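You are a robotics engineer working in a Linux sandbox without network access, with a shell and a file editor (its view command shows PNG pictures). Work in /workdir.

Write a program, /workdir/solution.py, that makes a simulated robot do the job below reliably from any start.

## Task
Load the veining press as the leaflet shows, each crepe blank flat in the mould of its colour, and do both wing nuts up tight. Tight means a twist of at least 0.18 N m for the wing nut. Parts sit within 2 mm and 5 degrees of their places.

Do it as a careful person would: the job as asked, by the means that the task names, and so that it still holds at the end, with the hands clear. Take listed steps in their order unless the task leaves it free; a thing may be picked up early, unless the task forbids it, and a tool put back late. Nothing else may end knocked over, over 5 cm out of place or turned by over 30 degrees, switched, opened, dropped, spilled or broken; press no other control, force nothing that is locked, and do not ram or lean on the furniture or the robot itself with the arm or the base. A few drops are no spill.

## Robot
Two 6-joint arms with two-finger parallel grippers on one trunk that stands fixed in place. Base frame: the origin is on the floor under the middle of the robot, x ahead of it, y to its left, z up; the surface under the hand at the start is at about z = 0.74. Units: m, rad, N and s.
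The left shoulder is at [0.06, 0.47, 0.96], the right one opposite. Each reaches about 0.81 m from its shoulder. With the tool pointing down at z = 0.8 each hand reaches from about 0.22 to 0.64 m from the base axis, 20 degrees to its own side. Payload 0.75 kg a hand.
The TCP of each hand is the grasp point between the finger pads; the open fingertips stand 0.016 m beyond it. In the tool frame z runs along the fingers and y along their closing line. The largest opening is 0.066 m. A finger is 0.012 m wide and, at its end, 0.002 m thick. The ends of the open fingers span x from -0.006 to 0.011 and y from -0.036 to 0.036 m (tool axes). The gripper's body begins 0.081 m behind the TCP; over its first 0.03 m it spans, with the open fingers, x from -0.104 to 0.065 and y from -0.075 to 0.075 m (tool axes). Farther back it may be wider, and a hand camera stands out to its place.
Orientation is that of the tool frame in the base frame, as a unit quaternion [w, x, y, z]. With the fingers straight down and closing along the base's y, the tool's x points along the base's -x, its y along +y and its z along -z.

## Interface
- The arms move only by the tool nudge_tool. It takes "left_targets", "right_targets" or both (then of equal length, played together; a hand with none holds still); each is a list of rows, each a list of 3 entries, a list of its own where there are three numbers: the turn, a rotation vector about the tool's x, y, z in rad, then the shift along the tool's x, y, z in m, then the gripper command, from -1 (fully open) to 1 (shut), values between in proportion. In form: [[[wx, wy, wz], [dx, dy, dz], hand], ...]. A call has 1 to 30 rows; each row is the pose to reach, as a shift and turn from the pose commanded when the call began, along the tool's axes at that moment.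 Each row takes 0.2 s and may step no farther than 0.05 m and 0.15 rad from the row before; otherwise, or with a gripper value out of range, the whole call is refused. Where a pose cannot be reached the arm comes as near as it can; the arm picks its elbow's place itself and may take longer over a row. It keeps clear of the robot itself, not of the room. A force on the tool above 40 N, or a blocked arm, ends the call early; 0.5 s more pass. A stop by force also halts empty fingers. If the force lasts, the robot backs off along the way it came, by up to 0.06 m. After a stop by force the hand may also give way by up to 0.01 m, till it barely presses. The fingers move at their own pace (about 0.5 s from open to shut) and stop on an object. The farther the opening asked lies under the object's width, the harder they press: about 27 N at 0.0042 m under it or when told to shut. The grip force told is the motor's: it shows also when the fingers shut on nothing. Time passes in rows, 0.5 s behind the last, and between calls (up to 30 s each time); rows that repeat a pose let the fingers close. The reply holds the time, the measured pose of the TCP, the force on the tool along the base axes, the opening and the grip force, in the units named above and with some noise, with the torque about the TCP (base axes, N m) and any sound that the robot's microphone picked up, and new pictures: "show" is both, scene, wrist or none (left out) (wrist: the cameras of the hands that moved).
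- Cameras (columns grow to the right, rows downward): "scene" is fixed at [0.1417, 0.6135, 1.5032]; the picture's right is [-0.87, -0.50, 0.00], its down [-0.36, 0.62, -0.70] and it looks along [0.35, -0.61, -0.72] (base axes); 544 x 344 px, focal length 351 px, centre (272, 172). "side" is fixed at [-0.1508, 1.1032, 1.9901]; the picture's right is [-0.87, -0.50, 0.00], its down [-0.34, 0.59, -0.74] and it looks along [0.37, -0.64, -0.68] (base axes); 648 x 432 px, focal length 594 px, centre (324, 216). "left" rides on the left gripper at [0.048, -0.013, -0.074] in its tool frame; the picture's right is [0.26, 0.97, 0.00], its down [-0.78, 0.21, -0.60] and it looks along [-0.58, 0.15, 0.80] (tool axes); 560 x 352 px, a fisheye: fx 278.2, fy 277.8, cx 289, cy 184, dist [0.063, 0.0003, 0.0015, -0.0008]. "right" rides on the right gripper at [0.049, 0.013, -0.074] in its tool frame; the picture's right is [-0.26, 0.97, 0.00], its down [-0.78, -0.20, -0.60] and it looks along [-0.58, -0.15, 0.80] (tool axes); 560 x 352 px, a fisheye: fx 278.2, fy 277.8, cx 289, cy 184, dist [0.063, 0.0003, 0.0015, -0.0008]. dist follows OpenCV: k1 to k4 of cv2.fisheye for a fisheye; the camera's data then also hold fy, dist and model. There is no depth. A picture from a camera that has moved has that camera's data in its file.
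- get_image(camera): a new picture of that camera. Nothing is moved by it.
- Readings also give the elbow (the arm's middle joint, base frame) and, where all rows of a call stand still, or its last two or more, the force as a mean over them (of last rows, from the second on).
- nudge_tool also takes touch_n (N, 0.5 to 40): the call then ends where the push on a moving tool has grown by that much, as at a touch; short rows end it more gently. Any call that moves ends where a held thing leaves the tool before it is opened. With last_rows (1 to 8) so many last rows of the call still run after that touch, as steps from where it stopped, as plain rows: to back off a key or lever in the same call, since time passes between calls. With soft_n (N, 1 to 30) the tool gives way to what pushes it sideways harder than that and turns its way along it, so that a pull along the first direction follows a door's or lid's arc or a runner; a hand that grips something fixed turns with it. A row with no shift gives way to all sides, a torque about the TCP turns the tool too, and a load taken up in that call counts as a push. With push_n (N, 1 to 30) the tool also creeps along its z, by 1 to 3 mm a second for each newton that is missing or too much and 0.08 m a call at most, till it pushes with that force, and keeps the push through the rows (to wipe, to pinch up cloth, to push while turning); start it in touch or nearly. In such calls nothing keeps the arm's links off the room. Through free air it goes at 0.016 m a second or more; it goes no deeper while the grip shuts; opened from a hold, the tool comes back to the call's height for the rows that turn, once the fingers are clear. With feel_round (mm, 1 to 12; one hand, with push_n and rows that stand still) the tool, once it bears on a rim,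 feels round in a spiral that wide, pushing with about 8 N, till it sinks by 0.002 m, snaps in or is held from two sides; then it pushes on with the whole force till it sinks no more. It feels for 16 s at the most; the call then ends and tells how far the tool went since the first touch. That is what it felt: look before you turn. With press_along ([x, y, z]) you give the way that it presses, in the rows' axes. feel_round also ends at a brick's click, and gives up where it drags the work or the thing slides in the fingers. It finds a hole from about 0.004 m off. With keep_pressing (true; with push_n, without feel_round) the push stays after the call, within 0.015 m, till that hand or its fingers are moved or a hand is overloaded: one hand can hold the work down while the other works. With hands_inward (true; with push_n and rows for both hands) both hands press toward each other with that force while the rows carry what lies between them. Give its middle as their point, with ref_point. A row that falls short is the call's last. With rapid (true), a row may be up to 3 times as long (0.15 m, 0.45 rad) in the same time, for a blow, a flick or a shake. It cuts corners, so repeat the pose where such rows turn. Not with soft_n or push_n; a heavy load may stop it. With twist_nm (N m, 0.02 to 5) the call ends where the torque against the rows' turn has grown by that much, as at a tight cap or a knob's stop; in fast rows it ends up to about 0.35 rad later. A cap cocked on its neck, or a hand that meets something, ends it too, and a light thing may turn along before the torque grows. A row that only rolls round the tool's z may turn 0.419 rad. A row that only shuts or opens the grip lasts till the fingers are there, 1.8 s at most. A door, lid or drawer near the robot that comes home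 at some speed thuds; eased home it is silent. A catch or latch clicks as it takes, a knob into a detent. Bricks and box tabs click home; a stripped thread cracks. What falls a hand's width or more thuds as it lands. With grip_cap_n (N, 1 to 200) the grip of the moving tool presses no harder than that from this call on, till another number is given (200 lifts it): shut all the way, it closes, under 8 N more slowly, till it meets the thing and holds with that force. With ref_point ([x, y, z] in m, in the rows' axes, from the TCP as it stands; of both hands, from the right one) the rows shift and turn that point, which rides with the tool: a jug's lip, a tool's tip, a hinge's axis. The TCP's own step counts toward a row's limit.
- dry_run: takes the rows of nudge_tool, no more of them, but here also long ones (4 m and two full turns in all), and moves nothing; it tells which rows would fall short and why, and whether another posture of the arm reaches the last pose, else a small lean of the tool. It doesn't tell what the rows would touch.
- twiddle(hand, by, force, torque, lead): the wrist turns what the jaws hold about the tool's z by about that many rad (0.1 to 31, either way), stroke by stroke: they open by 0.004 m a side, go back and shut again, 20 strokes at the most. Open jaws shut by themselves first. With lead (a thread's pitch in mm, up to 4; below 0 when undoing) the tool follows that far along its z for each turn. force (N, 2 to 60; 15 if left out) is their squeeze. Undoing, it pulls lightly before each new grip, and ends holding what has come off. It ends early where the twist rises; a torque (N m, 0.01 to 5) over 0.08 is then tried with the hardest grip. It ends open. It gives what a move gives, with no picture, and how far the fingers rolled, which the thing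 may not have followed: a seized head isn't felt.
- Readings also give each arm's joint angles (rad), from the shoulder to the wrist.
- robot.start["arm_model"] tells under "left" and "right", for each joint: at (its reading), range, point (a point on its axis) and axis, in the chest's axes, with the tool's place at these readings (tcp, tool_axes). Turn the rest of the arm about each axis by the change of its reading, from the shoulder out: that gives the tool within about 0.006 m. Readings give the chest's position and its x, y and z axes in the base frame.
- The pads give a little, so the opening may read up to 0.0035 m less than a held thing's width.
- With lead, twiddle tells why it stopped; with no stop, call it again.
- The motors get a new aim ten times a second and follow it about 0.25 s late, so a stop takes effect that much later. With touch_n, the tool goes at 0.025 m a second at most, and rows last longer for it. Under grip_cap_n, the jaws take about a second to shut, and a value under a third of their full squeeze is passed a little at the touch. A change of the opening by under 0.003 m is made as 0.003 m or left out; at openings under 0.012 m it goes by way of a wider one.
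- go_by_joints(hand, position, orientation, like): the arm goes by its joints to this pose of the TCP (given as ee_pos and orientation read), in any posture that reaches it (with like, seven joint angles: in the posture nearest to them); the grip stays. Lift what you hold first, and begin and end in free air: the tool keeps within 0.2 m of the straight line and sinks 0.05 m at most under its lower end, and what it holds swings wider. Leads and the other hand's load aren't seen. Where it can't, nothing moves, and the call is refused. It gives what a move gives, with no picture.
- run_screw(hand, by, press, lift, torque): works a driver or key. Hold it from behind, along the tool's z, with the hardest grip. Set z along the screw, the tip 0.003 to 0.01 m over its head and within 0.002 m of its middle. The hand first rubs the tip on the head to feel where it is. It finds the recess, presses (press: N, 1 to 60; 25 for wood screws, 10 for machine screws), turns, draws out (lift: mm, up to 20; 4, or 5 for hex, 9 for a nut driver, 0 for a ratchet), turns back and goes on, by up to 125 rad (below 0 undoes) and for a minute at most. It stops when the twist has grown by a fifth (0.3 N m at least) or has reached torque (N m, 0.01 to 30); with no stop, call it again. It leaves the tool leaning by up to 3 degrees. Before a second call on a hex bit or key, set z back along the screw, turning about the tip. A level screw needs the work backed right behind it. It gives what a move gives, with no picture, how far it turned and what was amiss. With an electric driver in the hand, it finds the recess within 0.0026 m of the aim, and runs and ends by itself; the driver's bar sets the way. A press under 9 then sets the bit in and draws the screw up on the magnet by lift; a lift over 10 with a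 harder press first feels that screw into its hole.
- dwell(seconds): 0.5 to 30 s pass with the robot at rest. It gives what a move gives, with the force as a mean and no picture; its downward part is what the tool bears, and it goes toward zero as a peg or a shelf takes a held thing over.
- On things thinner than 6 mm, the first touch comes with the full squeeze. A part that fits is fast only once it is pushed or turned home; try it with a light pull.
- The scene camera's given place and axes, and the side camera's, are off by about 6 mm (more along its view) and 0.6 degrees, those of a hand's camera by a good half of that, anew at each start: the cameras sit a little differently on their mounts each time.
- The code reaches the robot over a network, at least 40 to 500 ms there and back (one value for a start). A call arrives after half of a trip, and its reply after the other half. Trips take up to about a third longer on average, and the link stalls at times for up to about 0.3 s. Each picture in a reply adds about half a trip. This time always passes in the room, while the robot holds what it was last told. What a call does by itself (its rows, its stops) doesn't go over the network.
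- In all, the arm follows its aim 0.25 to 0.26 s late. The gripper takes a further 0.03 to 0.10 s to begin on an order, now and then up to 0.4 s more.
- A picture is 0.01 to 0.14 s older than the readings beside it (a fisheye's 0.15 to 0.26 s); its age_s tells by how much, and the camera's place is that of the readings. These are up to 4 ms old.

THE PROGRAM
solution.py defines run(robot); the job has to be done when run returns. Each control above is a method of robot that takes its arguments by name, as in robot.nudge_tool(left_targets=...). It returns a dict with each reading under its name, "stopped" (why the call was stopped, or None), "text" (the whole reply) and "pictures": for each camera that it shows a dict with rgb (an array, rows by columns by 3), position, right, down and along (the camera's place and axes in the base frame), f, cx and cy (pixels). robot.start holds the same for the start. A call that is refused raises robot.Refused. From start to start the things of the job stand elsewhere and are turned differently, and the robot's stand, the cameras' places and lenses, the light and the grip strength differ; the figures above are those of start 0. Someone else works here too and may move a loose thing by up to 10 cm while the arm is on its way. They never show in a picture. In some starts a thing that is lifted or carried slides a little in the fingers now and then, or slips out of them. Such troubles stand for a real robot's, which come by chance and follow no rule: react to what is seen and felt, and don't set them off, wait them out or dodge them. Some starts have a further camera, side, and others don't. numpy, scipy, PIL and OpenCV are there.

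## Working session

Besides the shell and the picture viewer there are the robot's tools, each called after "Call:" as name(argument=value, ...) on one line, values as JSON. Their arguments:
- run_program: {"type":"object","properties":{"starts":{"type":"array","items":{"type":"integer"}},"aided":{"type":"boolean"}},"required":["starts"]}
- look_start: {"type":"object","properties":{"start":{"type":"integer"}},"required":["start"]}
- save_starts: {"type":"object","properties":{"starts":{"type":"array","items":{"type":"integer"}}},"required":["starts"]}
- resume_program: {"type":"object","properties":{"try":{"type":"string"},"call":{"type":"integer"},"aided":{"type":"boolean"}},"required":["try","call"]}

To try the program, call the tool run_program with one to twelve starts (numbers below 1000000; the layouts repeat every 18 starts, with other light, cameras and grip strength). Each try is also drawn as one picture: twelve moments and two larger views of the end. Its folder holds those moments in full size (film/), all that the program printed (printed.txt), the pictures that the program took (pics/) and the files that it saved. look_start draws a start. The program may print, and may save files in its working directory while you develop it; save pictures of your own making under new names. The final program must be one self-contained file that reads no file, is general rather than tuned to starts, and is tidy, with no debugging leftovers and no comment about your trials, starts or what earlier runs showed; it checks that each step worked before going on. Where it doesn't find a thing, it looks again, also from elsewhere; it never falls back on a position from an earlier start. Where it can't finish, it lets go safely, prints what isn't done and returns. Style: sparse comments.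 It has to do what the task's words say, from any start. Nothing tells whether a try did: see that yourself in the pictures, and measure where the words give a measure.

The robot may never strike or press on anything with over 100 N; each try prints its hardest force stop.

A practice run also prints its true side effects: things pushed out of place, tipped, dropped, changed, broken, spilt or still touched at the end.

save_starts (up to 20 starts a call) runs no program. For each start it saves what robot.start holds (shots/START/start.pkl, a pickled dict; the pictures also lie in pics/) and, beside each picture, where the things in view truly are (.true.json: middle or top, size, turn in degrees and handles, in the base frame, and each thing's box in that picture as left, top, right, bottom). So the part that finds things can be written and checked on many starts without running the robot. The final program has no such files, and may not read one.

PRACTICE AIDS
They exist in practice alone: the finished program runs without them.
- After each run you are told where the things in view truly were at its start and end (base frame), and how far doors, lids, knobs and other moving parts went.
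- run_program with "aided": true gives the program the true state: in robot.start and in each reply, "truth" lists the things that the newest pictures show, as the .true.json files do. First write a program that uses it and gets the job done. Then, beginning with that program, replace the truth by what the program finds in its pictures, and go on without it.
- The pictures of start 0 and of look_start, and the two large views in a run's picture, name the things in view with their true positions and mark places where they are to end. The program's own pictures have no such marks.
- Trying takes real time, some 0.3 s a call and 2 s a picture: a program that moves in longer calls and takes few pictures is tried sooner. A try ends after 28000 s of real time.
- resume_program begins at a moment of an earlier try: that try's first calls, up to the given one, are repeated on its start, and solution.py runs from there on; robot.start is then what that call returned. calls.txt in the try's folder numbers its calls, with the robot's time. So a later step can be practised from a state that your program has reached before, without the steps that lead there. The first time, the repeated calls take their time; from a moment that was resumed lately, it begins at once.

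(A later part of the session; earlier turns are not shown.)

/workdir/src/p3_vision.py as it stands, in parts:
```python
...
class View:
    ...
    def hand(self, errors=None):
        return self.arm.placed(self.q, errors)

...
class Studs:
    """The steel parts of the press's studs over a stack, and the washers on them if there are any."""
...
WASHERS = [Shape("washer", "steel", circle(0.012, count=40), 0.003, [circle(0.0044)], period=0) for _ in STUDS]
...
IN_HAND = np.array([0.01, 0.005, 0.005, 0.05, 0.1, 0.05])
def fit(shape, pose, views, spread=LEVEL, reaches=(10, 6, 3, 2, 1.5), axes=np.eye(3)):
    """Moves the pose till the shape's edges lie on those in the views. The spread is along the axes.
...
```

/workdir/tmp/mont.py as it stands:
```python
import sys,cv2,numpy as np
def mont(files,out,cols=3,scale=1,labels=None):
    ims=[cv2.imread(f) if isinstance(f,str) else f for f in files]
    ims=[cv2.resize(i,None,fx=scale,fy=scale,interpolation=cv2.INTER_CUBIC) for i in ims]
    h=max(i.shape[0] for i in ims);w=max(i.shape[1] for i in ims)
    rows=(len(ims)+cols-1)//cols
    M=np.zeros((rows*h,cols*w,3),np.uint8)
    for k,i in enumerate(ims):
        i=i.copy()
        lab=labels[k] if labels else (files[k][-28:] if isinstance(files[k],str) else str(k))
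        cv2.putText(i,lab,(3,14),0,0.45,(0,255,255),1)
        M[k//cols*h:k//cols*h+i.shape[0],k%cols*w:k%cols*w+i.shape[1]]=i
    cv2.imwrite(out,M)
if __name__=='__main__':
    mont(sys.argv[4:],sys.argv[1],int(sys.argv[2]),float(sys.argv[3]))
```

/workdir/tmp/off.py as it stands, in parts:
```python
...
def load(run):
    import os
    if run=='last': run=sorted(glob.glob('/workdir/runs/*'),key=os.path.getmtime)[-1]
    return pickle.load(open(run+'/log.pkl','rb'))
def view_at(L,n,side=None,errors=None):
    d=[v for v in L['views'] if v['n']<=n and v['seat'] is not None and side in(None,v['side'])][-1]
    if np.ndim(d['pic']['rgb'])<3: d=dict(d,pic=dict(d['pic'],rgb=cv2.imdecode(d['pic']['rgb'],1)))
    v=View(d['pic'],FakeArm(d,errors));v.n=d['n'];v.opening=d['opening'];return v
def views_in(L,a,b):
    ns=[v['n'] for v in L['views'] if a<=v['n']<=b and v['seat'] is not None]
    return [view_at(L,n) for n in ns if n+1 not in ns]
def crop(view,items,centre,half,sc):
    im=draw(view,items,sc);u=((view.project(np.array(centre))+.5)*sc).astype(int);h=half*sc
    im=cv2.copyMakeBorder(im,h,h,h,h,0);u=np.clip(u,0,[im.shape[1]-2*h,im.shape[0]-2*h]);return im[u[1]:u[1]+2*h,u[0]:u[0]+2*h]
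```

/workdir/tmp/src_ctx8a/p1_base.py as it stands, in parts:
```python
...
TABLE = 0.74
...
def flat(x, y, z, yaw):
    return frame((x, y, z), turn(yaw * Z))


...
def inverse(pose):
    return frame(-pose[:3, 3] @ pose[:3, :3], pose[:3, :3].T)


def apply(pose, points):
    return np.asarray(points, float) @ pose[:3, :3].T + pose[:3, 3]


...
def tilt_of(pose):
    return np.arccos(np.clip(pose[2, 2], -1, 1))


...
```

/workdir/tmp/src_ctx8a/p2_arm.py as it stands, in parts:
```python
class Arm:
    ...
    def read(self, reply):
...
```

View /workdir/tmp/o.png

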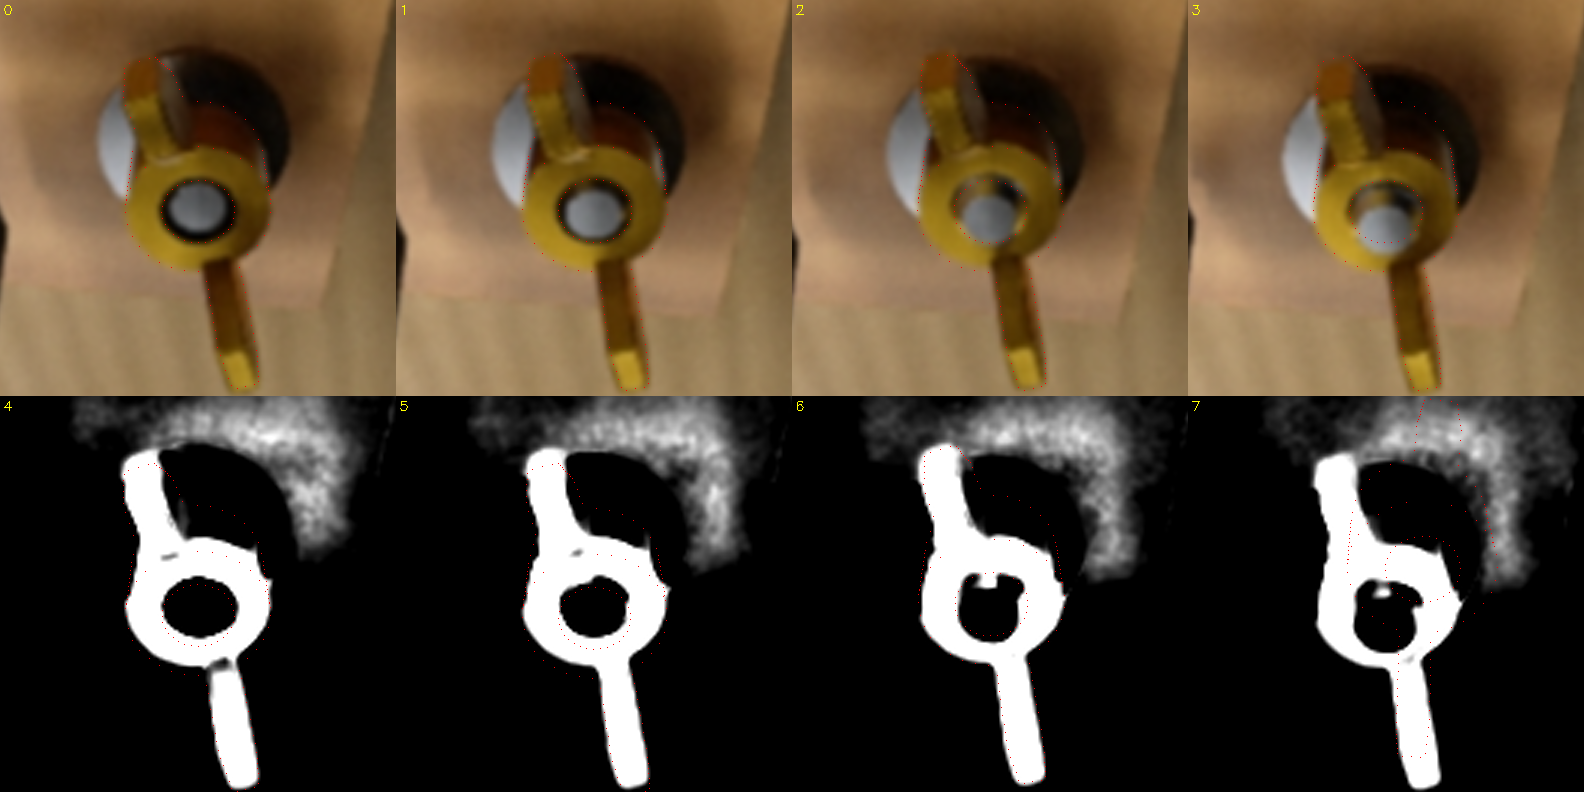

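```bash
cd /workdir; awk '$1>=1440 && $1<=1660' runs/055_start3/dbg.txt | cut -c1-150 | grep -v 'measure right press' | head -60; cat > tmp/a1.py <<'E'
exec(open('tmp/off.py').read())
import re
L=load('runs/055_start3');txt=open('runs/055_start3/dbg.txt').read();ims=[]
for m in re.finditer(r'#(\d+) locate_press right \((\S+) (\S+) (\S+) yaw (\S+)',txt):
    n=int(m[1]);p=flat(float(m[2])/1e3,float(m[3])/1e3,TABLE,np.radians(float(m[5])))
    if n>770 and len(ims)<6:
        for v in views_in(L,n-3,n): ims.append(crop(v,[(Studs(0.078),p)],apply(p,(0,0,0.085)),130,2))
mont(ims,'tmp/o.png',3)
E
python3 tmp/a1.py
```

```text
1445 #760    at [ 0.21 -0.23  2.29] open 21.7
1447 #762    at [ 3.22 -0.9   0.84] open 21.7
1464 #777    at [-0.06 -0.79  2.9 ] open 21.3
1466 #779    at [ 3.29 -1.62  0.74] open 21.3
1477 #786 locate_press right (317.7 1.4 740.0 yaw 158.2 tilt 0.0 roll 0) moved [-0.34 -0.27 -0.06] strain -0.001
1498 #802    at [ 0.93 -0.47  0.97] open 21.3
1500 #804    at [ 4.57 -1.24  0.93] open 21.3
1517 #819    at [3.5  0.13 3.4 ] open 21.3
1519 #821    at [ 6.51 -0.07  0.98] open 21.3
1528 #828    at [ 0.02 -0.84  2.23] open 21.3
1530 #830    held washer m 0.92 moved [0.12 0.06 0.   0.03 3.08 0.01]
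1530 #830    at [ 3.53 -1.25  0.81] open 21.3
1541 #837 locate_press right (317.9 1.7 740.0 yaw 158.3 tilt 0.0 roll 0) moved [0.27 0.32 0.1 ] strain -0.000
1550 #842    at [0.93 0.6  2.8 ] open 21.3
1552 #844    at [ 3.32 -0.03  0.97] open 21.3
1562 #853    at [-0.76  0.4   2.38] open 21.3
1565 #855    at [ 1.95 -0.52  1.29] open 21.3
1573 #862    at [ 0.92 -0.97  2.07] open 21.3
1575 #864    at [ 4.13 -1.71  0.78] open 21.3
1579 #867 !! TROUBLE the washer would not go over the studs
1592 #874 put_aside right -> None
1593 #875 recover right -> None
1602 #880 measure right washer -> (338.8 -289.6 741.4 yaw 33.8 tilt 1.3 roll 1)
1602 #880 pick washer at (338.8 -289.6 741.4 yaw 33.8 tilt 1.3 roll 1) toolz [ 0.02  0.01 -1.  ] tooly [-0.56  0.83 -0.  ] seat [ 0.  0. 17.] (0.04, 2
1619 #893    held washer m 0.96 moved [-2.67  0.39 -0.    0.71  0.01 -0.02]
1619 #893    picked open 21.3 vs plan [-3.36 -0.15  0.05  0.78  1.19 -0.17]
1628 #897 locate_press right (317.8 1.7 740.0 yaw 158.3 tilt 0.0 roll 0) moved [-0.12  0.05  0.  ] strain -0.001
1636 #902    at [-0.27 -0.25  2.33] open 21.3
1638 #904    at [-0.15 -0.34 -6.65] open 21.3
1653 #914 measure right washer -> (256.3 25.6 818.1 yaw 78.1 tilt 0.5 roll 0)
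1653 #914 == put_washer_0 OK
```

View /workdir/tmp/o.png

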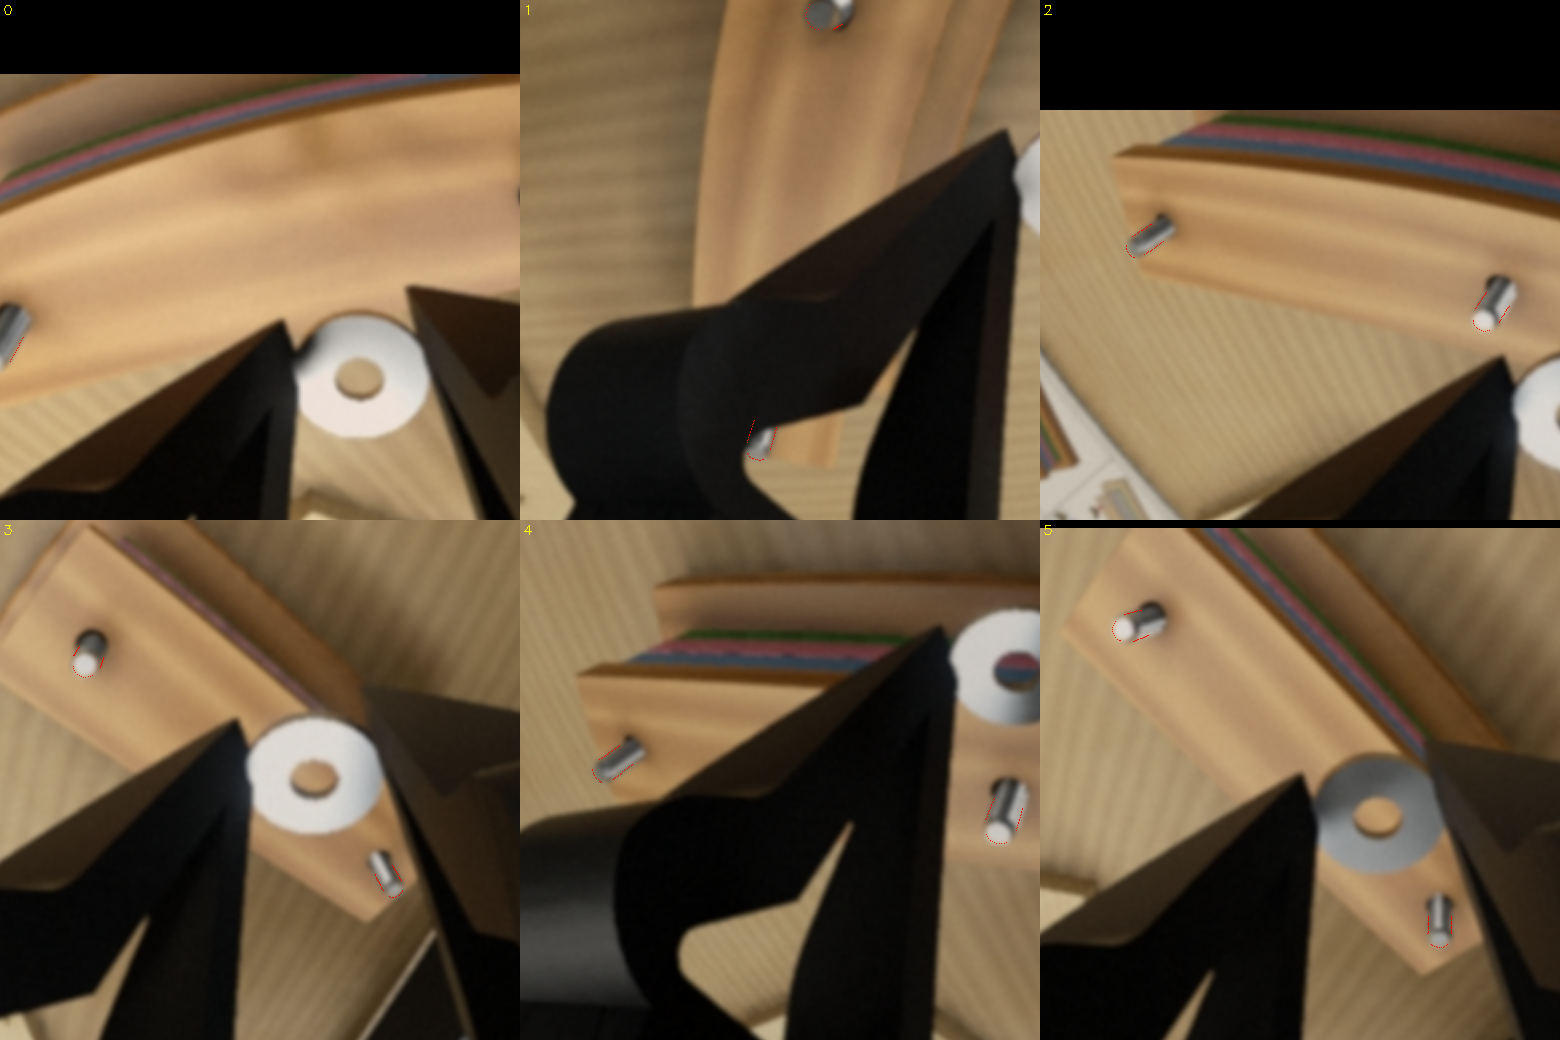

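```bash
cd /workdir; awk '$1>=1395 && $1<=1446' runs/055_start3/dbg.txt | cut -c1-150 | grep -v 'measure right press' | head -20; cat > tmp/a1.py <<'E'
exec(open('tmp/off.py').read())
import re
L=load('runs/055_start3');ims=[];p=flat(.3178,.0015,TABLE,np.radians(158.3))
for n in (762,779,830,855,864,904):
    v=view_at(L,n);h=v.hand();print(n,v.q,h[:3,2],h[:3,3]*1e3)
    w=fit(WASHERS[0],flat(*apply(h,(0,0,0.017)),0),[v],IN_HAND,(10,6,3,2,1.5));print('   free fit',apply(inverse(h),w[0][:3,3])*1e3,w[1],np.degrees(tilt_of(w[0])),apply(inverse(p),w[0][:3,3])*1e3)
    ims.append(crop(v,[(Studs(0.078),p),(WASHERS[0],w[0])],apply(h,(0,0,0.015)),60,4))
mont(ims,'tmp/o.png',3)
E
python3 tmp/a1.py
```

```text
1399 #727    held washer m 0.93 moved [-0.21  0.93 -0.   -2.28 -1.69 -0.04]
1399 #727    picked open 22.8 vs plan [-1.22 -0.01  0.35 -2.06 -1.93 -0.17]
1407 #729    held washer m 0.89 moved [-2.54 -0.23 -1.37  1.48 -2.    0.14]
1411 #731 locate_press right (318.0 1.6 740.0 yaw 158.2 tilt 0.0 roll 0) moved [-0.37 -1.5   0.35] strain -0.001
1429 #746    at [ 1.46 -0.42  3.81] open 21.7
1432 #749    at [ 6.33 -1.62  0.72] open 21.7
1445 #760    at [ 0.21 -0.23  2.29] open 21.7
762 [ 1.19  0.79  1.05 -0.09  1.35 -0.07] [-0.01 -0.04 -1.  ] [257.24  25.89 849.48]
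   free fit [-0.32  1.18 19.13] 0.2708333333333333 1.0088310979465753 [66.37  0.36 90.35]
779 [ 1.19  0.78  1.07 -0.09  1.33 -0.07] [-0.   -0.04 -1.  ] [257.86  25.61 849.34]
   free fit [-0.65  1.48 19.41] 0.32653061224489793 1.4928204505388032 [65.95 -0.09 89.91]
830 [ 1.19  0.74  1.16 -0.08  1.24 -0.08] [ 0.    0.02 -1.  ] [257.22  25.04 849.21]
   free fit [-0.23  0.79 18.79] 0.22 4.085358955876889 [65.88 -0.04 90.43]
855 [ 1.18  0.68  1.26 -0.05  1.12 -0.09] [ 0.01  0.09 -1.  ] [256.18  23.07 849.39]
   free fit [-0.67  0.82 18.97] 0.12244897959183673 2.3395474716024096 [66.59  0.48 90.58]
864 [ 1.18  0.69  1.25 -0.06  1.12 -0.1 ] [ 0.01  0.09 -1.  ] [257.93  24.85 848.88]
   free fit [ 1.74  0.66 16.36] 0.22448979591836735 2.9469195857858503 [65.13  0.77 92.44]
904 [ 1.18  0.72  1.2  -0.06  1.2  -0.09] [-0.01  0.04 -1.  ] [255.79  22.02 846.27]
   free fit [-2.74  0.07 15.88] 0.7959183673469388 0.858462141519213 [65.81  0.62 90.5 ]
```

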